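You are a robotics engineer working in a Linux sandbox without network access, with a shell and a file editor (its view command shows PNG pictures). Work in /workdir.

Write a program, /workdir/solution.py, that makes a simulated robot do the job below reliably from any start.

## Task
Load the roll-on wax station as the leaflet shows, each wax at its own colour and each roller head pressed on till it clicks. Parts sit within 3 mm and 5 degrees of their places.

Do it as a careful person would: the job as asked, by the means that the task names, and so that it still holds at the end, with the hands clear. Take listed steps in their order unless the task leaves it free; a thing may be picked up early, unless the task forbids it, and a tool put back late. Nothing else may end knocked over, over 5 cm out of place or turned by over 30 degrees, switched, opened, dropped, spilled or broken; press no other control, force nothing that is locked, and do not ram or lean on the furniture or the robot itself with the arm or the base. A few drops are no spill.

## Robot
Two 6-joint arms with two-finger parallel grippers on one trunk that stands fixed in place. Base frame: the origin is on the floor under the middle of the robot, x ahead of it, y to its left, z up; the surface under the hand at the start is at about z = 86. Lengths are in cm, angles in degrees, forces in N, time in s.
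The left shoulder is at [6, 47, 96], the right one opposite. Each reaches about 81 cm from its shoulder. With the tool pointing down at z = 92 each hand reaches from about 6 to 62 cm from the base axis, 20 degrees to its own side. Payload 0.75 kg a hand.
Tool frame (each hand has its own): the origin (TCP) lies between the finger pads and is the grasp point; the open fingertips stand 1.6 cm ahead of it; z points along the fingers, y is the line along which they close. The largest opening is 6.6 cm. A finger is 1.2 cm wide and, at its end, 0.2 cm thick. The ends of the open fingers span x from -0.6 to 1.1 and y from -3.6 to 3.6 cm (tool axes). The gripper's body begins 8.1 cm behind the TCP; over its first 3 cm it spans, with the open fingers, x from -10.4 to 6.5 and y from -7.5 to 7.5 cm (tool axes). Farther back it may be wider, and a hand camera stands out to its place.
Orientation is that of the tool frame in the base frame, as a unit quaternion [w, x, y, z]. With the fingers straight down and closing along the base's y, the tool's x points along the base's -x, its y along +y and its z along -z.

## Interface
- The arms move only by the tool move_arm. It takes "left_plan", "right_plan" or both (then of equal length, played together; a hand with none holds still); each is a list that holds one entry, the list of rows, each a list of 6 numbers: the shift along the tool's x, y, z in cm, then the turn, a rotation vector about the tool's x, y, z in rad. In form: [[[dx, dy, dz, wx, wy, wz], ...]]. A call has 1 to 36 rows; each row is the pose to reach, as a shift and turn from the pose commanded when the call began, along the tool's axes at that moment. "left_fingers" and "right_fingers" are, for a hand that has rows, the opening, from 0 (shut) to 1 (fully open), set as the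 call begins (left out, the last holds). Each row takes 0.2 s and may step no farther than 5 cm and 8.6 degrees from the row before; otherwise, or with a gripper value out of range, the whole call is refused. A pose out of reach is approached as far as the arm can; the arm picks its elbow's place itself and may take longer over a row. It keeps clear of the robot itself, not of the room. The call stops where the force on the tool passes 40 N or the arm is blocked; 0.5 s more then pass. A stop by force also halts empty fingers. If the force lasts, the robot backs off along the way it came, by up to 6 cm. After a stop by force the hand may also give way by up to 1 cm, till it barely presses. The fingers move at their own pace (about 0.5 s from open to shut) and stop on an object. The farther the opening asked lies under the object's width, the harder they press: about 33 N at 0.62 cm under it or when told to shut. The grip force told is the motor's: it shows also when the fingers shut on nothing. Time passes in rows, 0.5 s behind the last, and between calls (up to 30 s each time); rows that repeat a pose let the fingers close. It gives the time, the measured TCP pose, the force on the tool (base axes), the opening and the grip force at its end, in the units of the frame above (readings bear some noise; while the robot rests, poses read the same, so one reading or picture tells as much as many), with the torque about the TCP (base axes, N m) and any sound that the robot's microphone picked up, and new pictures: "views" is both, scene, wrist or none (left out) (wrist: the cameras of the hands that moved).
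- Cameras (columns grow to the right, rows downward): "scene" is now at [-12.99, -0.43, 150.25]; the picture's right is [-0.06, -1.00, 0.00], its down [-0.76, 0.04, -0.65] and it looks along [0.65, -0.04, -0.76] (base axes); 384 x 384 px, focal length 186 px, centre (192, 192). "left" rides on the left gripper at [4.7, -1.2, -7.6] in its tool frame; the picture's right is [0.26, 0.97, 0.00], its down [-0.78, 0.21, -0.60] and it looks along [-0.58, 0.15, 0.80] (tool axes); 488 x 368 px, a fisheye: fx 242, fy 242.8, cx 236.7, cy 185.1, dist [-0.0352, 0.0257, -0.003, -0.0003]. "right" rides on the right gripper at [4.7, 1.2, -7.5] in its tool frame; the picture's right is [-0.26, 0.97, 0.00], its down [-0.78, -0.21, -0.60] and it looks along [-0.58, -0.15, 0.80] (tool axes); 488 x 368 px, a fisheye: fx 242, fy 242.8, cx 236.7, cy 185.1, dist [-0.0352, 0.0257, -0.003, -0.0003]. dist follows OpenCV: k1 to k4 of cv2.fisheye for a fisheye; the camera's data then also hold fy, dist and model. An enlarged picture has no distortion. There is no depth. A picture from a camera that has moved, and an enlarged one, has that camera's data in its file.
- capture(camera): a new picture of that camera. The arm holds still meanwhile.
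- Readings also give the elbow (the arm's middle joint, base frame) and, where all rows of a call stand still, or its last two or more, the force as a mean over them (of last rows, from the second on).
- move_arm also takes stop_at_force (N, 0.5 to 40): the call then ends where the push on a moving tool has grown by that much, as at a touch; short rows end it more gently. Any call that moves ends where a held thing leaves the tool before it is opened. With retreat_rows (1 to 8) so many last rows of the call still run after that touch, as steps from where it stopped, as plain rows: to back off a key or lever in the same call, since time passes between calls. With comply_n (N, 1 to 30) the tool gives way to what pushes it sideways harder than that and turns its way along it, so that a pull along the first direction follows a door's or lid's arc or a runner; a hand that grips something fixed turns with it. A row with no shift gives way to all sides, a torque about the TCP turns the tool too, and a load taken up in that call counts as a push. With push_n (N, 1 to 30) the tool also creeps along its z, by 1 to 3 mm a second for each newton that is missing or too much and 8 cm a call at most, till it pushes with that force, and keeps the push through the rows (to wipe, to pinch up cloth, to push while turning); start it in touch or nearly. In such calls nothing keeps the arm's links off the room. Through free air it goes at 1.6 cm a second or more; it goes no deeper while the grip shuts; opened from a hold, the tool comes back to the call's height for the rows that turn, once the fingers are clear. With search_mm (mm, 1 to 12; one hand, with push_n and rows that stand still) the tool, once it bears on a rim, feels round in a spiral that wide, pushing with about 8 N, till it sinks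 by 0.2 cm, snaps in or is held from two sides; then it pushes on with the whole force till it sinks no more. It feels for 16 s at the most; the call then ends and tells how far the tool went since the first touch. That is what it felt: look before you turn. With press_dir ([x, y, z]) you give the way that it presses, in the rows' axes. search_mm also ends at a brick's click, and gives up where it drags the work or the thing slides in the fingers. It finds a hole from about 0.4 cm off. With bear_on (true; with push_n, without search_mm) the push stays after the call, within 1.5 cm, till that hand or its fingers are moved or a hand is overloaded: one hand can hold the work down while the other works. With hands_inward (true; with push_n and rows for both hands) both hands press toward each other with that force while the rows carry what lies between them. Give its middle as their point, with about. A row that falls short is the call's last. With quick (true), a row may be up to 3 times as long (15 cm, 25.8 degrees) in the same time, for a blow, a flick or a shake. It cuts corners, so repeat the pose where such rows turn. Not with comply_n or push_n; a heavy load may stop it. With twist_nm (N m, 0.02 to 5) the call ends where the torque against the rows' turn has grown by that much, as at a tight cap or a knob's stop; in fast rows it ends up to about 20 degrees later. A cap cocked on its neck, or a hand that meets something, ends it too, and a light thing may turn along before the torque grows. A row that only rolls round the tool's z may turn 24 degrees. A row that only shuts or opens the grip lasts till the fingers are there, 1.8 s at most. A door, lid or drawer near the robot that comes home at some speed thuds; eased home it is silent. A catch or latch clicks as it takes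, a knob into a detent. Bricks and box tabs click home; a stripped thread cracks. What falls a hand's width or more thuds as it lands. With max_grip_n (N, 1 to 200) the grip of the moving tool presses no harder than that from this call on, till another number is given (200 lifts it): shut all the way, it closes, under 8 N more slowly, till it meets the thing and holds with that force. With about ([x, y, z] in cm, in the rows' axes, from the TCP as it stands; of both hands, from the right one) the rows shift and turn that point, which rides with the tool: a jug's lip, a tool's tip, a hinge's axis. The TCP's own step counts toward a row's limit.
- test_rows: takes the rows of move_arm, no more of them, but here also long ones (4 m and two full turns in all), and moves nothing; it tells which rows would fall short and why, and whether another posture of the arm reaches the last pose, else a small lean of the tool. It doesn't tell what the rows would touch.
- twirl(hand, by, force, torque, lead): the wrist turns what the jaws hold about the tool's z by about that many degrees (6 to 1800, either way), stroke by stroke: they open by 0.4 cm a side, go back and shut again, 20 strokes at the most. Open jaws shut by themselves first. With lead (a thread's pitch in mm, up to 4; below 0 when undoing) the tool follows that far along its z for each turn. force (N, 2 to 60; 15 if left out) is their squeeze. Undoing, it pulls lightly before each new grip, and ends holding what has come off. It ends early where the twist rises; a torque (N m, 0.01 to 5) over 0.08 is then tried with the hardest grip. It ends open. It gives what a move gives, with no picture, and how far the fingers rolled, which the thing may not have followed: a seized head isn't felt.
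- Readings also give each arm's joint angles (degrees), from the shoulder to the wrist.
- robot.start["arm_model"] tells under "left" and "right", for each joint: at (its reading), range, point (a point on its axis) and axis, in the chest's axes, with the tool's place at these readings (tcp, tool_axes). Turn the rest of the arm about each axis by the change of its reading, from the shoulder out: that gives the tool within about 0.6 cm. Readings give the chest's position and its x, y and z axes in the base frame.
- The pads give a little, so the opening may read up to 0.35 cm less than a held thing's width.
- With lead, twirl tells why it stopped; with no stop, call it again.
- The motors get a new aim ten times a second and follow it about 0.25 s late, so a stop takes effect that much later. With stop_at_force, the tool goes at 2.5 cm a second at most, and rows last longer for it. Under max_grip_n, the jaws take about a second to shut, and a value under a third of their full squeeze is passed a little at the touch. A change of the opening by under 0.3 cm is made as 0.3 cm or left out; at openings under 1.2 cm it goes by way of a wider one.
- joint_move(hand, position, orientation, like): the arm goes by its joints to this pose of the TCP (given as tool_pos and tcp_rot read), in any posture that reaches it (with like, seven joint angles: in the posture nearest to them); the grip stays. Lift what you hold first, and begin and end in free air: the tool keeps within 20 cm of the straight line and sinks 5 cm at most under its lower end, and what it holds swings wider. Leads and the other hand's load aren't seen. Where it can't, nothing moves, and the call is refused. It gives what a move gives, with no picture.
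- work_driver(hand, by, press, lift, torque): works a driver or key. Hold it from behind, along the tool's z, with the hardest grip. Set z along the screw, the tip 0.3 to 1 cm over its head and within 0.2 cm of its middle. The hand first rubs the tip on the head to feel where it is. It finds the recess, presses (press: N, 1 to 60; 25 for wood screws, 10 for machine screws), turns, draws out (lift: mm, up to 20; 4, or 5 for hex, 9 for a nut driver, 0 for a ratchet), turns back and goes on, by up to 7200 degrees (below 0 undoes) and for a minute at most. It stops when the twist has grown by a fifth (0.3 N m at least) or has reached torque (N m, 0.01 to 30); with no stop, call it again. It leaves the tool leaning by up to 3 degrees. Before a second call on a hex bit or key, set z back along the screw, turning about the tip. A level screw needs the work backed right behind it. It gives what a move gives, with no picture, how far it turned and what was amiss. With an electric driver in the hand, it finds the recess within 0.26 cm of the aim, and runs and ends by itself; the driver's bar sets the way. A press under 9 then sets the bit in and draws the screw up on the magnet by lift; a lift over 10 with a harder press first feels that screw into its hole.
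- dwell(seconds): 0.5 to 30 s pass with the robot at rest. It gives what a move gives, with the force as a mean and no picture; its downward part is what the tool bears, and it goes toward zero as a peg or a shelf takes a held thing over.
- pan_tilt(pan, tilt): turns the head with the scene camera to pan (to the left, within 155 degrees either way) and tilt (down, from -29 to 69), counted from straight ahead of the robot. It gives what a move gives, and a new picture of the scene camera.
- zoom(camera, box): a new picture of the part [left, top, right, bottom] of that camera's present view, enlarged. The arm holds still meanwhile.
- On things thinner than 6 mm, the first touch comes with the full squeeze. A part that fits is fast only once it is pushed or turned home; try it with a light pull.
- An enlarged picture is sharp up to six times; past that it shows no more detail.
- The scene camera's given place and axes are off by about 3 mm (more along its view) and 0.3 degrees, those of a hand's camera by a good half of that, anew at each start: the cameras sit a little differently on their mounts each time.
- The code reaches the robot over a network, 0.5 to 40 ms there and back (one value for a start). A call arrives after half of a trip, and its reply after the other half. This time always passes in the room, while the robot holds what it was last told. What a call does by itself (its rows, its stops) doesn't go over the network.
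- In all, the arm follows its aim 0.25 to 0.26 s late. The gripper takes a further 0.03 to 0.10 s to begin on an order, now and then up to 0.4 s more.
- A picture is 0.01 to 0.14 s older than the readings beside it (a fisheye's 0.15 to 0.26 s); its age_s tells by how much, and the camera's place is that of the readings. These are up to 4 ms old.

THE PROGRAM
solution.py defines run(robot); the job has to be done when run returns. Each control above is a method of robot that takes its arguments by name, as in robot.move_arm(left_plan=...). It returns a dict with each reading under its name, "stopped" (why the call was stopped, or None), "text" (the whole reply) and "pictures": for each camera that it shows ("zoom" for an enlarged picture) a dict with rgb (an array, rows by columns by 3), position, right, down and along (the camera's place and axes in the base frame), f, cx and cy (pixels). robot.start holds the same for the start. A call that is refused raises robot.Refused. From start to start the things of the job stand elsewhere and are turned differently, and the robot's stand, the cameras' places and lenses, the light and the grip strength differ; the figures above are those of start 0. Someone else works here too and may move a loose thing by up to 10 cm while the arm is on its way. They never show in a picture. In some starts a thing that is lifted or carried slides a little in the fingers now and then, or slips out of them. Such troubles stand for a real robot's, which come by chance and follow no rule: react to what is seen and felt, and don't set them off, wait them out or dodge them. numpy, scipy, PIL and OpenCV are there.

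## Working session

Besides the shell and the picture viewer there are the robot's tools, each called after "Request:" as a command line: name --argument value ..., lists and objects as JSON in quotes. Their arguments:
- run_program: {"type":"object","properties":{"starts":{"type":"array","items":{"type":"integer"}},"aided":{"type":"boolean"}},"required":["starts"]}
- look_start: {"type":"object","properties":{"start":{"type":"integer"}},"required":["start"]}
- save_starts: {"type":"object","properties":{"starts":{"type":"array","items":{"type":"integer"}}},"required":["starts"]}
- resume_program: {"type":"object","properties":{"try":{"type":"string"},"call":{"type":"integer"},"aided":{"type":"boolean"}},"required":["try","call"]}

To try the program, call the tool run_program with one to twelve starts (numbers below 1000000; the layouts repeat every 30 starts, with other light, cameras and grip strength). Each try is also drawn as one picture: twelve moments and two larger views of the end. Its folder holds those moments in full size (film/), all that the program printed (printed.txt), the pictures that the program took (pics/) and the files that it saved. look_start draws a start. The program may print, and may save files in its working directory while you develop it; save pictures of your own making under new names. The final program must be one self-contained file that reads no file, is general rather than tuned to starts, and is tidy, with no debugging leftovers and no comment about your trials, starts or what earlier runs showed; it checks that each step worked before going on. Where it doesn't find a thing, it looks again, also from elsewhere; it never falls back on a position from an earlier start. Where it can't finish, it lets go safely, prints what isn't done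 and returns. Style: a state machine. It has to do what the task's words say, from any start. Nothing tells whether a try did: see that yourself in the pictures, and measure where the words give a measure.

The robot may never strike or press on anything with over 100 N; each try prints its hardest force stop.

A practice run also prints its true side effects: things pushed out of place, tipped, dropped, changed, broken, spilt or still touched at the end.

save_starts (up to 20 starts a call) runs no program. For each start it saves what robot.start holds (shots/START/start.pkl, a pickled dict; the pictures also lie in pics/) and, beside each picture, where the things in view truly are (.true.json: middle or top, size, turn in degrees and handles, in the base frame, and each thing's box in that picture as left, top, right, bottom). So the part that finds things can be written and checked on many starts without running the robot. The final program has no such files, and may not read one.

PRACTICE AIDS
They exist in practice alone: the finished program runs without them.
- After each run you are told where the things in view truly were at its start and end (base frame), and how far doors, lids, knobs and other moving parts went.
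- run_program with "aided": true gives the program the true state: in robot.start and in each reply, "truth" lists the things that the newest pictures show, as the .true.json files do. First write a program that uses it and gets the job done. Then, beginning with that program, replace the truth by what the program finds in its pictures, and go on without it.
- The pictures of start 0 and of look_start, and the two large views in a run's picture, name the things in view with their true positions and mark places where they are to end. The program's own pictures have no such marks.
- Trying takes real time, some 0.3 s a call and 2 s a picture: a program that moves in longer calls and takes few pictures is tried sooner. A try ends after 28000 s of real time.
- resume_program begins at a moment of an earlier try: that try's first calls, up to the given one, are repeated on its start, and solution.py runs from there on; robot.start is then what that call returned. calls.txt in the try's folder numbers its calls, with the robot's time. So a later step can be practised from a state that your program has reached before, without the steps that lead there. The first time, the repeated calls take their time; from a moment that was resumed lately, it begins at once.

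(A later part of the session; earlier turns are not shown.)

```bash
cd /workdir/dev; cat e_arm.py; cat dbg.py dbg2.py drop.py rp.py ../tv.sh
```

```text
# ---------------------------------------------------------------- the arm

FULL_OPENING = 6.6
FRICTION = np.array([0.12, 0.6, 0.45, 0.2, 0.22, 0.12])     # how far each joint trails its aim
SAG = np.array([0.0, -0.3, -0.15, 0.0, 0.0, 0.0])           # its aim less its reading, apart from that


class Trouble(Exception):
    """A step didn't work out; the table has to be looked over again."""


def camera_pose(picture):
    u, _, v = np.linalg.svd(np.c_[picture["right"], picture["down"], picture["along"]])
    return pose(u @ v, picture["position"])


def eased(steps):
    """Shares of a way that starts and ends gently and takes about that many full steps."""
    count = int(np.ceil(1.4 * steps + 0.5))
    return (1 - np.cos(np.pi * np.arange(1, count + 1) / count)) / 2


def line(A, B, step=2.5):
    """Poses along the straight way from A to B."""
    distance, angle = gap(A, B)
    return np.array([A @ from_vector(share * to_vector(inv(A) @ B)) for share in eased(max(distance / step, angle / 5))])


def swung(shoulder, A, B, shares=None):
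    """Poses on the way from A to B with all joints turning evenly; without shares, one for each row."""
    qa, qb = joints_for(shoulder, np.array([A, B]))
    if shares is None:
        close = swung(shoulder, A, B, np.linspace(0, 1, 21))
        shares = eased(20 * max(max(distance / 2.5, angle / 5.5) for distance, angle in map(gap, close[:-1], close[1:])))
    return linkage(shoulder, qa + shares[:, None] * (qb - qa))[0]


def lifted(shoulder, T, cloud, heights):
    """A tool pose raised by each of the heights. To stay in reach, it leans about the lowest point of the cloud."""
    pivot = np.r_[T[:2, 3], apply(T, cloud[0])[:, 2].min()]
    axis = unit(np.cross(UP, shoulder - pivot))
    leans = np.array([from_vector(np.r_[0, 0, 0, axis * angle]) for angle in np.radians(np.arange(0, 40, 0.5))])
    poses = np.array([shift(z=height) for height in heights])[:, None] @ shift(*pivot) @ leans @ shift(*-pivot) @ T
    too_far = np.linalg.norm(wrist_offset(shoulder, poses), axis=-1) > LONGEST_SPAN + 0.5
    too_bent = joints_for(shoulder, poses)[..., 4] > JOINT_HIGH[4] + 3
    return poses[np.arange(len(poses)), (too_far | too_bent).argmin(1)]


class Arm:
    """One arm. Its moves are given in true poses; it makes up for friction and for what the joints misread."""

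    def __init__(self, robot, side):
        start = robot.start
        self.robot, self.side = robot, side
        self.shoulder = np.array(start["arm_model"][side]["point"][1]) + start["chest position"]
        self.ranges = np.delete(start["arm_model"][side]["range"], 2, 0).T + [[1], [-1]]
        self.sightings, self.friction, self.load = [], FRICTION.copy(), None
        self.tool = Frame(np.eye(4), name=side)
        self.fingers = [Frame(np.eye(4), parent=self.tool) for _ in range(2)]
        self.links = [Frame(np.eye(4), [Hull(corners)]) for corners in LINK_CORNERS]
        self.hold = Frame(shift(*PAD), parent=self.tool)      # what is held rides on this, and may slide with it
        self.lens = start["pictures"][side]
        self.camera = Frame(inv(self.pose_in(start)) @ camera_pose(self.lens), parent=self.tool)
        self.tool.shape = [Hull(corners, 0.5) for corners in housing_corners(self.camera.T[1, 3])]
        self.note(start)
        self.aim = self.q + SAG

    def pose_in(self, reply):
        w, x, y, z = reply[self.side + "_tcp_rot"]
        return pose(Rotation.from_quat([x, y, z, w]).as_matrix(), reply[self.side + "_tool_pos"])

    def note(self, reply):
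        self.reply = reply
        if self.load and any(sound in str(reply.get("heard")) for sound in ("snap", "click")):
            self.load.clicked = self.load.kind == "head"
        self.q = joints_for(self.shoulder, self.pose_in(reply))
        self.opening = reply[self.side + "_grip_width"]
        self.force = np.array(reply[self.side + "_contact_force"])
        self.tool.T, axes, joints = linkage(self.shoulder, self.q + self.misreading(self.q))
        for link, near, far in zip(self.links, joints[1:], joints[2:]):
            link.T = pose(np.c_[np.cross(axes[1], unit(far - near)), axes[1], unit(far - near)], near)
        for finger, side in zip(self.fingers, (1, -1)):
            finger.shape = [Hull(finger_corners(side, self.opening), 0.12)]

    def misreading(self, q):
        """True less read joint angles near the posture q, from where the cameras found the tool."""
        if not self.sightings:
            return np.zeros(6)
        postures, errors = (np.array(column) for column in zip(*self.sightings[-60:]))

        def smooth(at):
            weights = 1 / (20.0 ** 2 + ((postures - at)[:, :5] ** 2).sum(1)) ** 2
            return weights @ errors / weights.sum()
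        nearness = np.exp(-((postures[-1] - q)[:5] ** 2).sum() ** 2 / 25.0 ** 4)
        return smooth(q) + nearness * (errors[-1] - smooth(postures[-1]))

    def sighted(self, tally):
        """Takes the tool's frame, just fitted to pictures, as its true pose, unless the fit is poor."""
        error = joints_for(self.shoulder, self.tool.T) - self.q
        if sum(tally.values())[:, 0].sum() > 100 and np.abs(error).max() < 15:
            self.sightings.append((self.q, error))
        else:
            self.note(self.reply)

    def in_steps(self, last, aim):
        """Aims that lead from the last one to this one in steps that a row can make."""
        distance, angle = gap(*linkage(self.shoulder, np.array([last, aim]))[0])
        return np.linspace(last, aim, int(max(distance / 4.5, angle / 8)) + 2)[1:]

    def send(self, aims, opening=None):
        """Plays aims for the joints as rows, and sees that the arm has got to the last of them."""
        options = {} if opening is None else {self.side + "_fingers": min(1.0, opening / FULL_OPENING)}
        aims = np.clip(aims, *self.ranges)
        aims = [aim for last, target in zip([self.aim, *aims], aims) for aim in self.in_steps(last, target)]
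        for k in range(0, len(aims), 36):
            back = inv(linkage(self.shoulder, self.aim)[0])
            rows = [to_vector(back @ T).tolist() for T in linkage(self.shoulder, np.array(aims[k:k + 36]))[0]]
            self.note(self.robot.move_arm(**{self.side + "_plan": [rows]}, **options))
            self.aim = aims[k:k + 36][-1].copy()
            if self.reply["stopped"] or "out of reach" in self.reply["text"] or np.abs(self.aim - self.q).max() > 8:
                self.aim = self.q + SAG
                raise Trouble(f"the {self.side} arm stopped: {self.reply['stopped'] or 'short of its aim'}")

    def follow(self, poses, opening=None, rest=0, free=True):
        """Moves the tool along poses. In free air, what it misses by tells where the aim really is."""
        aims, ways, last = [], np.zeros(6), self.q
        for true in joints_for(self.shoulder, np.array(poses)):
            q = true - self.misreading(true - self.misreading(true))
            moving = np.abs(q - last) > 0.05
            ways, last = np.where(moving, np.sign(q - last), ways), np.where(moving, q, last)
            aims.append(q + SAG + ways * self.friction)
        self.send(aims + aims[-1:] * rest, opening)
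        if free:
            miss = (self.q - q) * np.abs(ways)
            self.aim += 0.7 * miss
            self.friction = np.clip(self.friction - 0.08 * ways * miss, 0.4 * FRICTION, 1.8 * FRICTION)

    def go(self, T, step=2.5, **options):
        self.follow(line(self.tool.T, T, step), **options)

    def steer(self, T, step=0.2):
        """Aims a step below where the tool is, on the vertical through T. In contact, that builds up the push."""
        T = shift(z=self.tool.T[2, 3] - step - T[2, 3]) @ T
        miss = joints_for(self.shoulder, T) - joints_for(self.shoulder, self.tool.T)
        self.send([self.aim + miss * min(1.0, 1.5 / np.abs(miss).max())])

    def touch_down(self, T, depth):
        """Goes down to T and on, by up to depth, till the load bears on something. Returns whether it does."""
        self.go(shift(z=0.3) @ T, 0.8, free=False)
        unloaded = min(self.force[2], 6.0)
        for _ in range(int(depth / 0.2) + 20):
            if self.force[2] > unloaded + 4.5 or self.tool.T[2, 3] < T[2, 3] - depth:
                break
            self.steer(T)
        return self.force[2] > unloaded + 4.5

    def tool_for(self, T):
        """The tool's pose that brings its load to T."""
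        return T @ inv(self.load.world) @ self.tool.T

    def set_fingers(self, opening, rows=3):
        self.send([self.aim] * rows, opening)

    def take(self, part):
        """Counts a part as held; the closing fingers have centred and squared it."""
        relative = inv(self.tool.T) @ part.world
        across = relative[:3, np.abs(relative[1, :3]).argmax()]
        square = Rotation.align_vectors([[0, np.sign(across[1]), 0]], [across])[0].as_matrix()
        self.hold.T = shift(*PAD)
        part.parent, part.T, self.load = self.hold, pose(square) @ shift(*-PAD) @ relative, part
        part.T[1, 3] = 0.0

    def plumb_hold(self):
        """Turns the frame that the load rides on so that its z points down, which is the way that the load slides."""
        world, down = self.load.world, -self.tool.T[2, :3]
        self.hold.T = pose(rot("y", np.degrees(np.arctan2(down[0], down[2]))), PAD)
        self.load.T = inv(self.hold.world) @ world

    @property
    def lowest(self):
        return apply(self.tool.T, self.cloud()[0])[:, 2].min()

    def cloud(self, opening=0.0):
        """Points on the hand and its load, with the margins that they keep."""
        cloud = hand_cloud(self, max(self.opening, opening))
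        return with_load(cloud, self.load, inv(self.tool.T) @ self.load.world) if self.load else cloud

    def travel(self, room, target, opening=None):
        """Goes toward the target, and stops above it where the room gets narrow."""
        poses = room.route(self, self.cloud(opening or 0.0), self.tool.T, target)
        if poses is None:
            raise Trouble(f"no free way for the {self.side} arm")
        self.follow(poses, opening, rest=1)

    def descend(self, target, step=1.2, **options):
        """Lines up above the target, then comes down to it."""
        height = max(0.0, self.tool.T[2, 3] - target[2, 3])
        way = lifted(self.shoulder, target, self.cloud(), height * np.r_[1, 1 - eased(height / step)])
        self.follow([*line(self.tool.T, way[0], 1.0), *way[1:]], **options)

    def rise(self, height):
        self.follow(lifted(self.shoulder, self.tool.T, self.cloud(), height * eased(height / 1.5)), rest=1)
import pickle,sys,json,time
sys.path.insert(0,'/workdir')
from tools import mont
np.set_printoptions(formatter={'float':lambda x:f'{x:.2f}'.rstrip('0').rstrip('.').replace('-0.','-.').replace('0.','.',1 if abs(x)<1 else 0) or '0'},linewidth=200)
def wdiff(A,B): return np.r_[B[:3,3]-A[:3,3], np.degrees(Rotation.from_matrix(B[:3,:3]@A[:3,:3].T).as_rotvec())]
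def overlay(view,bodies,blockers,k=2):
    im=cv2.resize(view.rgb[...,::-1].clip(0,255).astype(np.uint8),None,fx=k,fy=k,interpolation=cv2.INTER_CUBIC)
    e=Edges(view,bodies,blockers)
    for p in e.pixels: cv2.circle(im,tuple(np.round(((p+.5)*k-.5)*8).astype(int)),int(4*k),(0,0,255),-1,cv2.LINE_AA,3)
    return im
def tcol(n): return 'honey' if 'honey' in n or 'yellow' in n else 'rose' if 'rose' in n or 'pink' in n else 'azulene'
def truth_things(things):
    out=[]
    for t in things:
        n=t['name']
        if 'size' not in t: continue
        k='dock' if 'dock' in n else 'tray' if 'parts tray' in n else 'heater' if 'cartridge' in n else 'refill' if 'refill' in n else 'head' if 'roller head' in n else 'cover' if 'dust' in n else None
        if k is None: continue
        R=rot('z',t['yaw'])@rot('x',t['tilt'])
        f=Thing(k,tcol(n) if k in('refill','head') else ''); f.T=pose(R,t['centre'])@shift(0,0,-t['size'][2]/2); f.t=t; f.located=True
        if k=='tray': f.T[2,3]=TABLE
        out.append(f)
    return out
COUNT=[0]
def nodes(sc): return [sc.dock,sc.tray]+sc.parts+[a.hold for a in sc.arms]
def snap(sc):
    N=nodes(sc); ix=lambda f:None if f is None else N.index(f)
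    return dict(things=[(t.T.copy(),ix(t.parent),t.located,t.last_seen,t.home,t.clicked) for t in N[:14]],stacks=[[ix(t) for t in s] for s in sc.stacks],cam=sc.camera.T.copy(),lens={k:v for k,v in sc.lens.items() if k!='rgb'},lev=sc.levelled,searches=sc.searches,
      arms=[(list(a.sightings),a.tool.T.copy(),a.hold.T.copy(),a.camera.T.copy(),ix(a.load),{k:v for k,v in a.reply.items() if k.startswith(a.side) or k=='stopped'}) for a in sc.arms])
def unsnap(sc,d):
    N=nodes(sc); ob=lambda i:None if i is None else N[i]
    for t,v in zip(N,d['things']): t.T,t.parent,t.located,t.last_seen,t.home,t.clicked=v[0].copy(),ob(v[1]),*v[2:]
    sc.stacks=[[N[i] for i in s] for s in d['stacks']]; sc.camera.T=d['cam'].copy(); sc.levelled=d['lev']; sc.searches=d.get('searches',0); sc.lens={**sc.lens,**d.get('lens',{k:v for k,v in [l for l in sc.robot.log if l[0]=='pan_tilt'][0][1]['pictures']['scene'].items() if k!='rgb'})}
    for a,v in zip(sc.arms,d['arms']): a.sightings=list(v[0]); a.note(v[5]); a.tool.T,a.hold.T,a.camera.T,a.load=v[1].copy(),v[2].copy(),v[3].copy(),ob(v[4]); a.aim=a.q+SAG
import traceback,builtins
TR=open('trace.txt','w'); NOW=[0,time.time()]
def tr(*a): print(f'{NOW[0]:.0f}',*a,file=TR,flush=True)
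def cs(c): return '+'.join(f'{f:.0f}/{d:.0f}' for f,d in c)
class Rec:
    def __init__(s,robot): s.r=robot; s.start=robot.start; s.Refused=robot.Refused; s.log=[('start',s.strip(robot.start))]; s.keys=set(s.start)
    def strip(s,r): return {k:({c:{a:b for a,b in p.items() if a!='rgb'} for c,p in v.items()} if k=='pictures' else v) for k,v in r.items()}
    def __getattr__(s,n):
        def f(**k):
            r=getattr(s.r,n)(**k); s.log.append((n,s.strip(r))); NOW[0]=r.get('time_s',NOW[0])
            new={k:v for k,v in r.items() if k not in s.keys and not any(w in k for w in('joints allow','times; it','mean force','taken','stop','text'))}
            if new or r.get('stopped'): tr('REPLY',len(s.log)-1,r.get('stopped'),new)
            return r
        return f
    def save(s): pickle.dump(s.log,open('log.pkl','wb')); pickle.dump(SNAPS,open('snaps.pkl','wb'))
LAST={}; LASTS={}
_refine=refine
def refine(views,bodies,blockers,priors,*a):
    t=_refine(views,bodies,blockers,priors,*a); LAST.update(views=views,priors=priors,tally=t); return t
def wrap(cls,name,after):
    f=getattr(cls,name)
    def g(self,*a,**k):
        r=f(self,*a,**k); after(self,r,*a,**k); return r
    setattr(cls,name,g)
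def save_views(sc,views,tag):
    n=COUNT[0]; COUNT[0]+=1
    ims=[overlay(v,sc.things,sc.things,1) for v in views]; h=max(i.shape[0] for i in ims)
    cv2.imwrite(f'look{n:03d}.jpg',np.hstack([np.pad(i,((0,h-i.shape[0]),(0,0),(0,0))) for i in ims]),[1,88]); return f'{tag}#{n}'
def a_look(sc,t,arm,points,movers,doubt=1):
    s=f"  {save_views(sc,LAST['views'],'look')} {arm.side[0]} mis {arm.sightings[-1][1].round(1)} all {cs(sum(t.values()))}"
    for f,(T,sg) in LAST['priors'].items():
        v=to_vector(inv(T)@f.T); body=arm.load if f is arm.hold else arm.fingers[0] if f is arm.tool else f
        s+=f' | {"hold" if f is arm.hold else "tool" if f is arm.tool else f.kind} {v[:3]}{np.degrees(v[3:]).round(1)} {cs(t[body]) if body in t else ""}'
    s+=''.join(f' BELIED {b.name} {cs(t[b])}' for b in sc.things if belied(t[b]) and b.kind!='tray' and b.home is None)
    tr(s)
wrap(Scene,'look',a_look)
wrap(Scene,'look_down',lambda sc,v,arm,p:tr(' ',save_views(sc,[v],'down'),arm.side,arm.sightings[-1][1].round(1),cs(sum(LAST['tally'].values()))))
wrap(Scene,'check',lambda sc,ok:tr(' ',save_views(sc,LAST['views'],'check'),ok,' '.join(f"{b.name[:1]}{b.kind[:4]}:{c.sum(0)[0]:.0f}/{c.sum(0)[1]:.0f}" for b,c in LAST['tally'].items() if c.sum(0)[0]<.7*c.sum(0)[1])))
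wrap(Scene,'find_missing',lambda sc,r,views,kinds:tr(' ',save_views(sc,views,'find'),kinds,'missing',[t.name for t in sc.missing if t.kind in kinds]))
wrap(Scene,'lose',lambda sc,r,t:tr('  LOST',t.name,t.last_seen))
def a_find(sc,r,views,t,hits):
    if t.located and t.last_seen is not None: tr('  FOUND',t.name,t.middle,'up',t.world[2,:3])
wrap(Scene,'find',a_find)
JOB=[None]; SNAPS=[]
def snapping(cls,name):
    f=getattr(cls,name)
    def g(self,*a,**k):
        a=a+tuple(k.values()); sc=getattr(self,'scene',self); N=nodes(sc)
        args=(sc.arms.index(a[0]),a[1],[N.index(m) for m in a[2]],*a[3:]) if name=='look' else a
        SNAPS.append((name,COUNT[0],len(sc.robot.log),args,snap(sc))); return f(self,*a)
    setattr(cls,name,g)
for n in('look','check','search'): snapping(Scene,n)
snapping(Job,'choose_move')
def a_contact(tag):
    def f(arm,r,*a,**k):
        j=JOB[0]
        if arm.load and j.move and (tag=='steer' or k.get('free') is False):
            tr('   ',tag,wdiff(j.over_seat(MOUTH) if j.move.final else j.move.goal,arm.load.world),'F',arm.force,'w',arm.opening)
    return f
wrap(Arm,'go',a_contact('go')); wrap(Arm,'steer',a_contact('steer'))
def a_choose(j,ok,kind):
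    m=j.move
    if ok: tr('MOVE',m.part.name,m.part.middle,m.arm.side,'final' if m.final else 'to',m.goal[:3,3],f'tilt {np.degrees(np.arcsin(-(m.part.world@m.grip.take)[2,0])):.0f} w {m.grip.width} cost {m.cost:.1f} call {len(j.robot.log)-1} real {time.time()-NOW[1]:.0f}')
wrap(Job,'choose_move',a_choose)
wrap(Arm,'touch_down',lambda a,r,*k:r or tr('   NOTOUCH'))
def state_logger(name):
    f=getattr(Job,name)
    def g(self):
        tr(name.upper())
        try: return f(self)
        except Exception as e: tr('TROUBLE',repr(e)); raise
    setattr(Job,name,g)
for n in 'search pick set_down enter lower press release recover finish'.split(): state_logger(n)
def run(robot):
    robot=Rec(robot)
    try:
        JOB[0]=Job(robot); JOB[0].run()
    finally: robot.save(); print(f'real {time.time()-NOW[1]:.0f} s, moves {JOB[0].moves}, troubles {JOB[0].troubles}')
DROP={}
_travel=Arm.travel
def travel(arm,room,target,opening=None):
    j=JOB[0]
    if not DROP:
        DROP['rng']=rng=np.random.default_rng(int(abs(arm.robot.start['right_tool_pos'][0])*1000)+SEED)
        DROP['todo']={'refill':[int(rng.integers(0,2)),int(rng.integers(1,3))],str(rng.choice(['head','cover'])):[int(rng.integers(0,3))]}
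    rng=DROP['rng']
    if arm.load and j.move.part is arm.load and DROP['todo'].get(arm.load.kind):
        todo=DROP['todo'][arm.load.kind]; todo[0]-=1
        if todo[0]<0:
            todo.pop(0)
            arm.rise(rng.uniform(5,9)); T=arm.tool.T@from_vector(np.r_[0,0,0,np.radians([rng.choice([-1,1])*rng.uniform(4,10),rng.uniform(-15,15),0])]); arm.go(T)
            tr('DROP',arm.load.name,arm.load.middle,'low',round(arm.load.corners[:,2].min()-TABLE,1),'up',arm.load.world[2,:3]); print('DROP',arm.load.name,arm.load.middle)
            arm.set_fingers(arm.opening+1.5,5); arm.set_fingers(0.0,4)
            raise Trouble('dropped')
    return _travel(arm,room,target,opening)
Arm.travel=travel
SEED=1
import glob,os
for f in 'a_geom.py b_parts.py c_vision.py d_kin.py e_arm.py f_plan.py g_scene.py dbg.py'.split()+(['h_job.py'] if 'class Job' in open('/workdir/dev/h_job.py').read() else []): exec(compile(open('/workdir/dev/'+f).read(),f,'exec'))
from layouts import things as true_list
class Done(BaseException): pass
class Replay:
    Refused=KeyError
    def __init__(s,run):
        s.dir=glob.glob(f'/workdir/runs/{run}')[0]; s.log=pickle.load(open(s.dir+'/log.pkl','rb')); s.k=1; s.n=int(s.dir.split('start')[-1])
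        files=sorted([f for f in glob.glob(s.dir+'/pics/*.png') if not os.path.basename(f).startswith('000')],key=lambda f:int(os.path.basename(f).split('_')[0]))
        s.start=s.log[0][1]
        for c,p in s.start['pictures'].items(): p['rgb']=cv2.imread(f'{s.dir}/pics/000_{c}.png')[...,::-1]
        for n,r in s.log[1:]:
            for c,p in r.get('pictures',{}).items(): p['file']=files.pop(0) if files else None
    def next(s,n):
        if n=='move_arm' and (s.k>=len(s.log) or s.log[s.k][0]!=n): return s.last
        while s.k<len(s.log) and s.log[s.k][0]!=n:
            if s.log[s.k][0]=='move_arm' and getattr(s,'scene',None):
                for a in s.scene.arms: a.note(s.log[s.k][1])
            s.k+=1
        if s.k>=len(s.log): raise Done
        r=s.log[s.k][1]; s.k+=1
        if n=='move_arm': s.last=r
        return {**r,'pictures':{c:{**p,'rgb':cv2.imread(p['file'])[...,::-1]} for c,p in r.get('pictures',{}).items()}}
    def __getattr__(s,n):
        if n in('scene','last','snaps'): raise AttributeError
        return lambda **k:s.next(n)
def errors(sc,n):
    B=truth_things(true_list(n%30)); pairs=[]
    for t in sc.things:
        b=min([b for b in B if b.name==t.name],key=lambda b:np.linalg.norm(b.middle-t.middle)); pairs.append((t,b)); B.remove(b)
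    P=np.array([t.middle for t,b in pairs]); Q=np.array([b.middle for t,b in pairs]); d=np.median(P-Q,0); out=[]
    for t,b in pairs:
        ang=min(gap(b.T,t.world)[1],gap(b.T@HALF_TURN,t.world)[1] if t.kind!='dock' else 999); out.append((t.name,np.linalg.norm((t.middle-b.middle-d)),ang))
    return d,out
def restore(run,name,n,r=None):
    r=r or Replay(run); r.k=1; sc=Scene(r); r.scene=sc
    if not hasattr(r,'snaps'): r.snaps=pickle.load(open(r.dir+'/snaps.pkl','rb'))
    _,_,r.k,args,d=[s for s in r.snaps if s[0]==name and s[1]<=n][-1]; unsnap(sc,d); r.last=[l[1] for l in r.log[:r.k] if 'left_tool_pos' in l[1]][-1]
    if name=='look': N=nodes(sc); args=(sc.arms[args[0]],args[1],[N[i] for i in args[2]],*args[3:])
    return sc,args
_send=Arm.send
def send(arm,aims,opening=None):
    with suppress(Trouble): _send(arm,aims,opening)
Arm.send=send
#!/bin/sh
# usage: tv.sh RUN from to   (compact trace)
grep -v -E "^[0-9]+ (PICK|ENTER|LOWER|RELEASE|SET_DOWN)$" runs/$1/trace.txt | sed -E 's/ BELIED.*//; s/mis \[[^]]*\] all [0-9/+]* //; s/ real [0-9]+//; s/  +/ /g' | grep -v "check#.*True $" | cut -c1-${4:-220} | sed -n "$2,$3p"
```

```bash
cd /workdir; grep -n "#18[0-9]\|#19[0-9]" runs/021_start93/trace.txt | head -3; grep -v "steer\| go " runs/021_start93/trace.txt | sed -E 's/mis \[[^]]*\] all [0-9/+]* //; s/ real [0-9]+//; s/  +/ /g' | cut -c1-230 | awk '/#17[5-9]/{p=1} p{print; n++} n>62{exit}'; cat mo.py
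```

```text
477:1413   look#180 l mis [2.6 .6 -.1 -4.9 -1.9 3.1] all 236/330+385/545 | cover [-.24 -.2 .02][.1 .3 .8] 108/115+49/67 | tool [-.05 .36 .32][.1 .1 -0] 52/95+0/0
478:1413   check#181 True ahead:1/28
481:1416   check#182 True ahead:31/92
1357 down#175 right [-1.3 .3 -.2 1.6 -1.3 -1.3] 36/42
1366 down#176 left [1.6 .8 -1.4 -1.7 -0 -1.5] 656/1127
1366 FOUND cover [29.56 .53 87.25] up [-.02 .11 .99]
1366 find#177 ('heater', 'refill', 'head', 'cover') missing []
1366 SET_DOWN
1402 check#178 True ahead:9/62 ccove:12/22
1402 look#179 l | tool [-.19 -.03 -.1][1.6 -2.3 1.5] 0/95+0/0 | hold [-.23 .01 -.01][-.3 -.3 .3] 56/66+33/44
1413 look#180 l | cover [-.24 -.2 .02][.1 .3 .8] 108/115+49/67 | tool [-.05 .36 .32][.1 .1 -0] 52/95+0/0
1413 check#181 True ahead:1/28
1413 MOVE cover [41.31 9.36 87.72] left final [38.32 22.89 99.86] tilt 20 w 2.8 cost 0.1 call 947
1413 PICK
1416 check#182 True ahead:31/92
1416 look#183 l | cover [.09 -.03 0][-.1 .4 2.3] 101/115+110/117 | tool [.3 .07 -.26][-.4 -.8 -2.8] 50/91+0/0
1422 ENTER
1428 check#184 True rrefi:1/15 hheat:89/128 rhead:32/134 ccove:52/150
1428 look#185 l | dock [-.04 -.03 .1][-.1 -.1 .2] 64/98+262/293 | refill [-.01 .02 .08][-.1 .2 .4] 8/16+16/16 | tool [.06 -.13 -.15][-.4 .1 -.5] 9/95+4/66 | hold [.31 -0 -.18][.1 2.5 .4] 48/56+67/84
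1432 look#186 l | dock [0 -.02 .1][-.1 -0 .1] 34/47+268/305 | refill [0 -.01 .03][-.3 .1 1] 5/16+16/16 | tool [.02 .04 .05][.1 -.1 -.1] 7/95+11/70 | hold [-.06 .04 .18][-.3 -4.6 -.1] 63/64+71/85
1440 LOWER
1445 RELEASE
1449 look#187 l | cover [-.02 -.02 .07][-.4 -.1 .1] 77/77+113/121 | tool [0 .01 0][-.2 -.2 -.3] 48/91+29/82
1449 check#188 True rrefi:1/15 arefi:12/24 rhead:37/134 ahead:15/192
1449 MOVE cover [29.56 .53 87.25] left final [39.37 30.69 99.9] tilt 11 w 2.8 cost 1.8 call 986
1449 PICK
1457 check#189 True 
1457 look#190 l | cover [-.13 -.14 3.91][-173.6 -0 -8.9] 104/128+95/126
1465 ENTER
1474 check#191 True rrefi:1/15 arefi:12/24 rhead:44/134 ahead:26/246 ccove:12/93
1474 look#192 l | dock [-.01 -.01 .09][-.2 -0 -0] 116/145+253/281 | refill [.01 .02 .07][-.3 .3 .3] 6/16+14/15 | tool [.08 .11 .06][.5 0 .2] 2/95+47/57 | hold [-.06 .14 -.89][-.4 5.7 .2] 22/34+59/83
1478 look#193 l | dock [-.05 .05 .04][-.2 .1 .3] 110/163+265/315 | refill [.03 .03 .04][-.3 .2 .7] 5/16+14/15 | tool [.08 .03 .08][-.4 -.1 -.7] 4/95+31/63 | hold [.02 .03 -.04][.2 1.8 .1] 12/24+63/81
1484 REPLY 1010 stopped in row 5 (left hand): the force on the tool passed its limit at 41 N (the readings are from after the stop); the commanded pose is now the measured one {}
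1484 TROUBLE Trouble('the left arm stopped: stopped in row 5 (left hand): the force on the tool passed its limit at 41 N (the readings are from after the stop); the commanded pose is now the measured one')
1484 RECOVER
1493 check#194 True arefi:17/32 hhead:96/141 rhead:129/218 ahead:23/262 ccove:17/37
1493 SET_DOWN
1501 check#195 True 
1501 look#196 l | tool [-.03 -.2 .52][.3 .3 2.4] 1/95+0/0 | hold [-.04 .07 .05][-.8 -1.1 .4] 28/48+11/11
1511 look#197 l | cover [.16 -1.4 1.32][-90 -1.3 -.5] 150/176+80/115
1511 check#198 True 
1511 MOVE cover [34.06 9.82 87.68] left to [35.14 9.49 87.8] tilt 10 w 5.6 cost 13.1 call 1035
1511 PICK
1528 check#199 True arefi:3/9 hheat:1/3 ahead:0/38
1528 look#200 l | cover [-.16 .01 .01][.2 1.3 -0] 149/168+153/182 | tool [.06 -.22 -.01][-.3 1 .5] 48/89+4/4
1533 SET_DOWN
1543 check#201 True hheat:2/3 ccove:16/78
1543 look#202 l | tool [-.26 .1 .18][-.3 .8 -1.1] 29/95+44/84 | hold [-.03 .05 -.09][-.3 -2.8 .4] 110/118+52/79
1555 look#203 l | cover [.01 -.01 .06][.4 -.1 0] 165/180+115/142 | tool [.04 -0 -.02][-.3 .4 -.5] 51/89+66/87
1555 check#204 True hheat:10/20
1555 MOVE cover [33.98 9.26 87.78] left to [33.84 9.49 86.4] tilt 50 w 5.6 cost 7.8 call 1065
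1555 PICK
1564 check#205 True arefi:10/24 hheat:60/86 rhead:86/135 ahead:25/247
1564 look#206 l | cover [-.01 .01 -.32][-0 .9 -0] 134/158+0/0 | tool [-.02 .18 .14][-.3 -2.7 -1] 48/88+0/0
1568 SET_DOWN
1580 check#207 True ttray:82/128
1580 look#208 l | tool [-0 .06 .04][-.6 -.5 1.8] 45/95+0/0 | hold [.2 .01 -.31][.2 -1.2 -.1] 117/117+0/0
1591 look#209 l | cover [-.19 -.03 0][0 0 1.4] 76/76+14/18 | tool [.18 .12 -.04][.1 .2 .4] 49/82+0/0
1591 check#210 True 
1591 MOVE cover [33.94 9.28 87.7] left final [39.33 30.82 99.84] tilt 10 w 2.8 cost 0.2 call 1094
1591 PICK
1599 check#211 True 
1599 look#212 l | cover [.25 0 .01][-.1 0 .1] 103/114+95/116 | tool [.07 .19 .14][1.3 -1 1.9] 49/92+0/0
1604 ENTER
1611 check#213 True arefi:14/24 rhead:78/135 ahead:22/247 ccove:58/86
1611 look#214 l | dock [.02 -.04 .07][-.3 .1 -.2] 115/173+253/281 | refill [.01 -0 .05][-.1 .2 .6] 6/16+13/15 | tool [.12 .13 .1][.5 .1 .1] 23/95+65/65 | hold [.05 0 .17][-.5 -.8 -.4] 34/35+74/88
import cv2,numpy as np,sys
# mo.py cols RUN:n,n RUN:n ...
cols=int(sys.argv[1]); ims=[]
for a in sys.argv[2:]:
    run,ns=a.split(':')
    for n in ns.split(','):
        i=cv2.imread(f'runs/{run}/look{int(n):03d}.jpg'); cv2.putText(i,f'{run} {n}',(4,16),0,.55,(255,0,0),2); ims.append(i)
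W=min(1900//cols,max(i.shape[1] for i in ims))
ims=[cv2.resize(i,None,fx=min(1,W/i.shape[1]),fy=min(1,W/i.shape[1]),interpolation=cv2.INTER_AREA) for i in ims]
rows=[]
for k in range(0,len(ims),cols):
    r=ims[k:k+cols]; h=max(i.shape[0] for i in r)
    r=np.hstack([np.pad(i,((0,h-i.shape[0]),(0,max(0,W-i.shape[1])),(0,0)))[:,:W] for i in r]); rows.append(np.pad(r,((0,0),(0,W*cols-r.shape[1]),(0,0))))
cv2.imwrite('v/a.png',np.vstack(rows))
```

```bash
cd /workdir/dev; cat c_vision.py
```

```text
# ---------------------------------------------------------------- fitting models to pictures

HUES = {"honey": (46, 15, 0.17), "rose": (340, 28, 0.05), "azulene": (206, 22, 0.15)}   # hue, range, least saturation
TINTS = {"honey label": (0.5, 0.5, -1), "rose label": (0.7, -1, 0.3), "azulene label": (-1, 0, 1)}
BRIGHTER_BY = {"white": 30, "clear": 20, "hole": -30, "dark": -50, "any": 30, "faint": 20}
PALE = ("white", "clear", "any", "faint")               # edges that may be lost in glare


class Frame:
    """A pose, relative to a parent frame, with the shape that sits there."""

    def __init__(self, T, shape=(), parent=None, name=""):
        self.T, self.shape, self.parent, self.name = T, shape, parent, name

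    @property
    def world(self):
        return self.T if self.parent is None else self.parent.world @ self.T

    def rides_on(self, other):
        return self is other or (self.parent is not None and self.parent.rides_on(other))

    def attach(self, parent):
        world = self.world
        self.parent, self.T = parent, world if parent is None else inv(parent.world) @ world

    def hides(self, eye, points):
        back = inv(self.world)
        eye, points = apply(back, eye), apply(back, points)
        hidden = np.zeros(len(points), bool)
        for solid in self.shape:
            hidden |= solid.hides(eye, points)
        return hidden


class View:
    """A picture, the frames of its camera and of the robot's parts in the way, and the cue maps drawn from it."""

    def __init__(self, picture, camera, in_the_way=()):
        self.camera, self.in_the_way = camera, in_the_way
        self.rgb = cv2.GaussianBlur(picture["rgb"].astype(np.float32), (0, 0), 0.8)
        self.size = np.array(self.rgb.shape[1::-1])
        self.f = np.array([picture["f"], picture.get("fy", picture["f"])])
        self.middle = np.array([picture["cx"], picture["cy"]]) - 0.5
        self.dist = picture.get("dist")
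        self.maps = {}

    def frozen(self):
        """The view, kept as it is when the arms move on."""
        self.in_the_way = [Frame(frame.world, frame.shape) for frame in self.in_the_way]
        if self.camera.parent:
            self.camera = Frame(self.camera.world)
        return self

    def project(self, points):
        """Pixels of points that are given in the camera's frame."""
        if self.dist is None:
            return points[..., :2] / np.maximum(points[..., 2:], 0.5) * self.f + self.middle
        radius = np.maximum(np.linalg.norm(points[..., :2], axis=-1, keepdims=True), 1e-9)
        angle = np.minimum(np.arctan2(radius, points[..., 2:]), 1.6)
        bent = angle * (1 + sum(k * angle ** (2 * n + 2) for n, k in enumerate(self.dist)))
        return points[..., :2] / radius * bent * self.f + self.middle

    def pixels(self, points):
        return self.project(apply(inv(self.camera.world), points))

    def inside(self, pixels, border=3):
        ok = ((pixels > border) & (pixels < self.size - 1 - border)).all(-1)
        if self.dist is not None:
            ok &= np.linalg.norm(pixels - self.middle, axis=-1) < 225
        return ok

    def saturation(self, points):
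        """The median saturation at the points, or None if the robot or the picture's border hides most of them."""
        seen = self.inside(self.pixels(points))
        for frame in self.in_the_way:
            seen &= ~frame.hides(self.camera.world[:3, 3], points)
        if seen.mean() < 0.6:
            return None
        colours = look_up(self.rgb, self.pixels(points[seen]))
        return np.median(np.ptp(colours, axis=1) / (colours.max(1) + 1))

    def unexplained(self, bodies):
        """A map that is 0 on the bodies, apart from broad ones that others may stand on."""
        mask = np.ones(self.rgb.shape[:2], np.float32)
        for body in bodies:
            for solid in body.shape:
                rings = [np.c_[solid.ring + 0.3 * solid.normals, np.full(len(solid.ring), z)] for z in solid.zs]
                pixels = self.pixels(apply(body.world @ solid.at, np.concatenate(rings)))
                if solid.half.max() < 10 and self.inside(pixels).any():
                    cv2.fillConvexPoly(mask, cv2.convexHull(pixels.round().astype(np.int32)), 0.0)
        return mask

    def cue(self, name, blur=0):
        """A map that is higher, by about 1, on the inner side of edges of that kind."""
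        if (name, blur) not in self.maps:
            self.maps[name, blur] = cv2.GaussianBlur(self.cue(name), (0, 0), blur) if blur else self.draw_cue(name)
        return self.maps[name, blur]

    def draw_cue(self, name):
        if name in HUES:
            hue, saturation, value = np.moveaxis(cv2.cvtColor(self.rgb / 255, cv2.COLOR_RGB2HSV), 2, 0)
            middle, width, least = HUES[name]
            off = np.abs((hue - middle + 180) % 360 - 180)
            vivid = np.sqrt(ramp(saturation * ramp(value, 0.1, 0.35), least, least + 0.3))
            cue = (1 - ramp(off, width, width + 8)) * vivid
        elif name in TINTS:
            cue = self.rgb @ TINTS[name] / 15
        elif name == "black":
            cue = self.rgb.max(2) / -50
        else:
            cue = self.rgb.min(2) / BRIGHTER_BY[name]
        return cue.astype(np.float32)


def look_up(image, pixels):
    flat = pixels.reshape(-1, pixels.shape[-2], 2).astype(np.float32)
    values = cv2.remap(image, flat, None, cv2.INTER_LINEAR, borderMode=cv2.BORDER_REPLICATE)
    return values.reshape(pixels.shape[:-1] + image.shape[2:])


class Edges:
    """The model edges of some bodies that one view should show; a sketch has a few of them, in the picture or not."""

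    def __init__(self, view, bodies, blockers, sketch=False):
        self.view = view
        camera = view.camera.world
        eye = camera[:3, 3]
        rows = [(np.zeros((0, 3)),) * 3 + (np.zeros(0, str), np.zeros(0, int))]
        for k, body in enumerate(bodies):
            T = body.world
            for solid in body.shape:
                for p, t, o, cue in solid.edges(apply(inv(T), eye), T[2, :3]):
                    rows.append((apply(T, p), t @ T[:3, :3].T, o @ T[:3, :3].T, np.full(len(p), cue), np.full(len(p), k)))
        points, tangents, outward, cues, owners = (np.concatenate(column) for column in zip(*rows))
        if sketch:
            seen = np.arange(len(points)) % (len(points) // (40 + 30 * len(bodies)) + 1) == 0
        else:
            seen = view.inside(view.pixels(points)) & ((points - eye) @ camera[:3, 2] > 1.0)
        for blocker in blockers if sketch else [*blockers, *view.in_the_way]:
            test = seen.copy()
            if len(blocker.shape) == 1 and blocker in bodies:
                test &= owners != bodies.index(blocker)
            seen[test] = ~blocker.hides(eye, points[test])
        pixels = view.pixels(points)
        along = unit(view.pixels(points + 0.02 * tangents) - pixels)
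        normals = np.c_[-along[:, 1], along[:, 0]]
        normals *= np.sign(((view.pixels(points + 0.02 * outward) - pixels) * normals).sum(1))[:, None]
        self.bodies, self.points, self.cues, self.owners = bodies, points[seen], cues[seen], owners[seen]
        self.pixels, self.normals = pixels[seen], normals[seen]
        self.scale = view.f[0] / np.linalg.norm(self.points - eye, axis=1)

    def __len__(self):
        return len(self.points)

    def jacobian(self, frames):
        """How the pixels move with a small shift and turn of each of the frames."""
        slopes = np.stack([(self.view.pixels(self.points + 0.01 * e) - self.pixels) / 0.01 for e in np.eye(3)], -1)
        blocks = []
        for frame in frames:
            sign = np.array([body.rides_on(frame) for body in self.bodies], float)[self.owners]
            sign -= self.view.camera.rides_on(frame)
            T = frame.world
            axes, arms = T[:3, :3].T, self.points - T[:3, 3]
            motion = np.concatenate([np.broadcast_to(axes, (len(self), 3, 3)), np.cross(axes, arms[:, None])], 1)
            blocks.append(sign[:, None, None] * slopes @ motion.transpose(0, 2, 1))
        return np.concatenate(blocks, 2)

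    def contrast(self, pixels, reach):
        """How well edges at these pixels (..., n, 2) would fit, from what lies reach pixels to their sides."""
        score = np.zeros(pixels.shape[:-1], np.float32)
        for cue in set(self.cues):
            on = self.cues == cue
            image, step = self.view.cue(cue, round(reach / 2, 1)), reach * self.normals[on]
            fall = look_up(image, pixels[..., on, :] - step) - look_up(image, pixels[..., on, :] + step)
            score[..., on] = 0.4 * np.minimum(np.abs(fall), 1) if cue in ("any", "faint") else np.clip(fall, -0.3, 1)
        return score * self.view.inside(pixels, 0)

    def in_glare(self):
        sides = look_up(self.view.rgb, np.array([self.pixels + k * self.normals for k in (-3, 3)]))
        return (sides.min((0, 2)) > 243) & np.isin(self.cues, PALE)

    def candidates(self, reach):
        """Offsets along the normals at which the picture has a fitting edge, and their worth."""
        offsets = np.arange(-reach - 3, reach + 4.0)
        lines = self.pixels[:, None] + offsets[:, None] * self.normals[:, None]
        aside = 1.2 * np.c_[-self.normals[:, 1], self.normals[:, 0]][:, None]
        colour = sum(look_up(self.view.rgb, lines + k * aside) for k in (-1, 0, 1)) / 3
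        slope = np.linalg.norm(colour[:, 2:] - colour[:, :-2], axis=2) / 2
        before, peak, after = slope[:, 1:-3], slope[:, 2:-2], slope[:, 3:-1]
        worth = peak ** 2 / (peak ** 2 + 4.0 ** 2) * (peak > before) * (peak >= after) * self.view.inside(lines[:, 3:-3], 1)
        for cue in set(self.cues):
            on = self.cues == cue
            profile = look_up(self.view.cue(cue), lines[on])
            fall = profile[:, :-6] - profile[:, 6:]
            worth[on] *= 0.5 if cue in ("any", "faint") else 0.03 + ramp(fall, 0.05, 0.6)
        exact = offsets[3:-3] + 0.5 * np.clip((after - before) / np.maximum(2 * peak - before - after, 1e-6), -1, 1)
        best = np.argsort(-worth, axis=1)[:, :4]
        return np.take_along_axis(exact, best, 1), np.take_along_axis(worth, best, 1)


def scan(views, masks, bodies, shifts, reach):
    """The mean contrast on the bodies' edges for each of the shifts, from what lies reach cm to their sides."""
    total, shown = 0.0, 0
    for view, mask in zip(views, masks):
        edges = Edges(view, bodies, bodies, sketch=True)
        pixels = view.pixels(edges.points + shifts[:, None])
        total += (edges.contrast(pixels, round(reach * edges.scale.mean() + 0.5)) * look_up(mask, pixels)).mean(1)
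        shown += view.inside(pixels, 0).mean(1)
    return total / np.maximum(shown, 1)


def sweep(views, bodies, blockers, frame, sigma, reaches=(6, 3), count=1500):
    """Moves a frame to the pose nearby at which the edges meet most contrast. Returns the mean contrast."""
    random, score = np.random.default_rng(0), 0.0
    edges = [e for e in (Edges(view, bodies, blockers) for view in views) if len(e)]
    if not edges:
        return score
    slopes = [e.jacobian([frame]).astype(np.float32) for e in edges]
    trials = np.vstack([np.zeros(6), random.normal(size=(count, 6)) * sigma])
    for reach in [reaches[0]] + list(reaches) + [reaches[-1]]:
        scores = sum(e.contrast(e.pixels + (J @ trials.T).transpose(2, 0, 1), reach).sum(1) for e, J in zip(edges, slopes))
        scores = scores / sum(map(len, edges))
        order = np.argsort(-scores + 0.002 * ((trials / sigma) ** 2).sum(1))[:count // 30]
        best, score = trials[order], scores[order[0]]
        noise = random.multivariate_normal(np.zeros(6), 0.3 * np.cov(best.T) + np.diag(0.03 * sigma) ** 2, count // 2)
        trials = np.vstack([best, best[(len(best) * random.random(len(noise)) ** 2).astype(int)] + noise])
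    frame.T = frame.T @ from_vector(best[0])
    return score


def refine(views, bodies, blockers, priors, reaches=(8, 5, 3)):
    """Fits frames to the edges in the views. priors maps each frame to its expected pose and spread.

    Returns, for each body and view, how many of its edge points were found and how many should show.
    """
    frames = list(priors)
    stiffness = np.concatenate([priors[f][1] for f in frames]) ** -2.0
    for reach in reaches:
        edges = [e for e in (Edges(view, bodies, blockers) for view in views) if len(e)]
        if not edges:
            return {body: np.zeros((len(views), 2)) for body in bodies}
        J = np.concatenate([np.einsum("ni,nij->nj", e.normals, e.jacobian(frames)) for e in edges])
        offsets, worth = (np.concatenate(column) for column in zip(*[e.candidates(reach + 2) for e in edges]))
        noise = np.concatenate([np.hypot(0.45, 0.025 * e.scale) for e in edges])
        away = np.concatenate([to_vector(inv(priors[f][0]) @ f.T) for f in frames])
        step = np.zeros(len(away))
        for width in reach * np.array([0.6, 0.5, 0.4, 0.3, 0.25, 0.2, 0.2]):
            miss = offsets - (J @ step)[:, None]
            share = worth * np.exp(-0.5 * (miss / np.hypot(width, noise)[:, None]) ** 2)
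            share /= share.sum(1, keepdims=True) + 0.15
            weight = share.sum(1) / noise ** 2 / 4
            normal = (J.T * weight) @ J + np.diag(stiffness)
            step += np.linalg.solve(normal, J.T @ ((share * miss).sum(1) / noise ** 2 / 4) - stiffness * (away + step))
        for k, frame in enumerate(frames):
            frame.T = frame.T @ from_vector(step[6 * k:6 * k + 6])
    found = (worth * (np.abs(miss) < 2.2 * noise[:, None])).max(1) > 0.2
    due = found | ~np.concatenate([e.in_glare() for e in edges])
    counts = np.zeros((len(bodies), len(views), 2))
    owners, sources = np.concatenate([(e.owners, np.full(len(e), views.index(e.view))) for e in edges], 1)
    np.add.at(counts, (owners, sources), np.c_[found, due])
    return dict(zip(bodies, counts))
```

```bash
cd /workdir; python3 mo.py 2 021_start93:177,190,192,193,196,197,200,212; cat dev/w2.py
```

```text
exec(open('rp.py').read())
def trial(run,k,show=False):
    sc,args=restore(run,'look',k,R[run]); arm,points,movers=args[:3]
    if not movers or movers[0].kind!='cover' or movers[0].parent or movers[0].raised: return
    V=[]; oz=sc.zoom
    sc.zoom=lambda *a:V.append(oz(*a)) or V[-1]
    part=movers[0]; t=sc.look(*args); s=f'{run} {k} '+'+'.join('%d/%d'%tuple(c) for c in t[part])+' |'
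    T0=part.settled(TRAY_FLOOR); mid=part.middle; ims=[]
    for ang in (0,90,180):
        part.T=start=shift(*mid[:2],TRAY_FLOOR)@part.resting(T0[:3,:3]@rot('x',ang)); sg=part.own(spread(.4,.4,.03,.2,.2,7))
        sweep(V,[part],sc.things,part,sg,(4,2),400); c=refine(V,[part],sc.things,{part:(start,2*sg)},(5,4,3))[part]
        s+=f' {ang}: {merit(c):.0f} ({c.sum(0)[0]/c.sum(0)[1]:.2f})'; ims+=[cv2.resize(overlay(v,[part],sc.things,1),(384,384)) for v in V]
    print(s,flush=True); return ims
R={}; out=[]
for a in sys.argv[1:]:
    run,lo,hi=a.split(':'); R[run]=r=Replay(run); r.snaps=pickle.load(open(r.dir+'/snaps.pkl','rb'))
    for s in r.snaps:
        if s[0]=='look' and int(lo)<=s[1]<=int(hi) and s[3][2] and s[3][2][0]>=11:
            ims=trial(run,s[1])
            if ims: out.append(np.hstack(ims))
cv2.imwrite('../v/a.png',cv2.resize(np.vstack(out[:4]),None,fx=.8,fy=.8))
```

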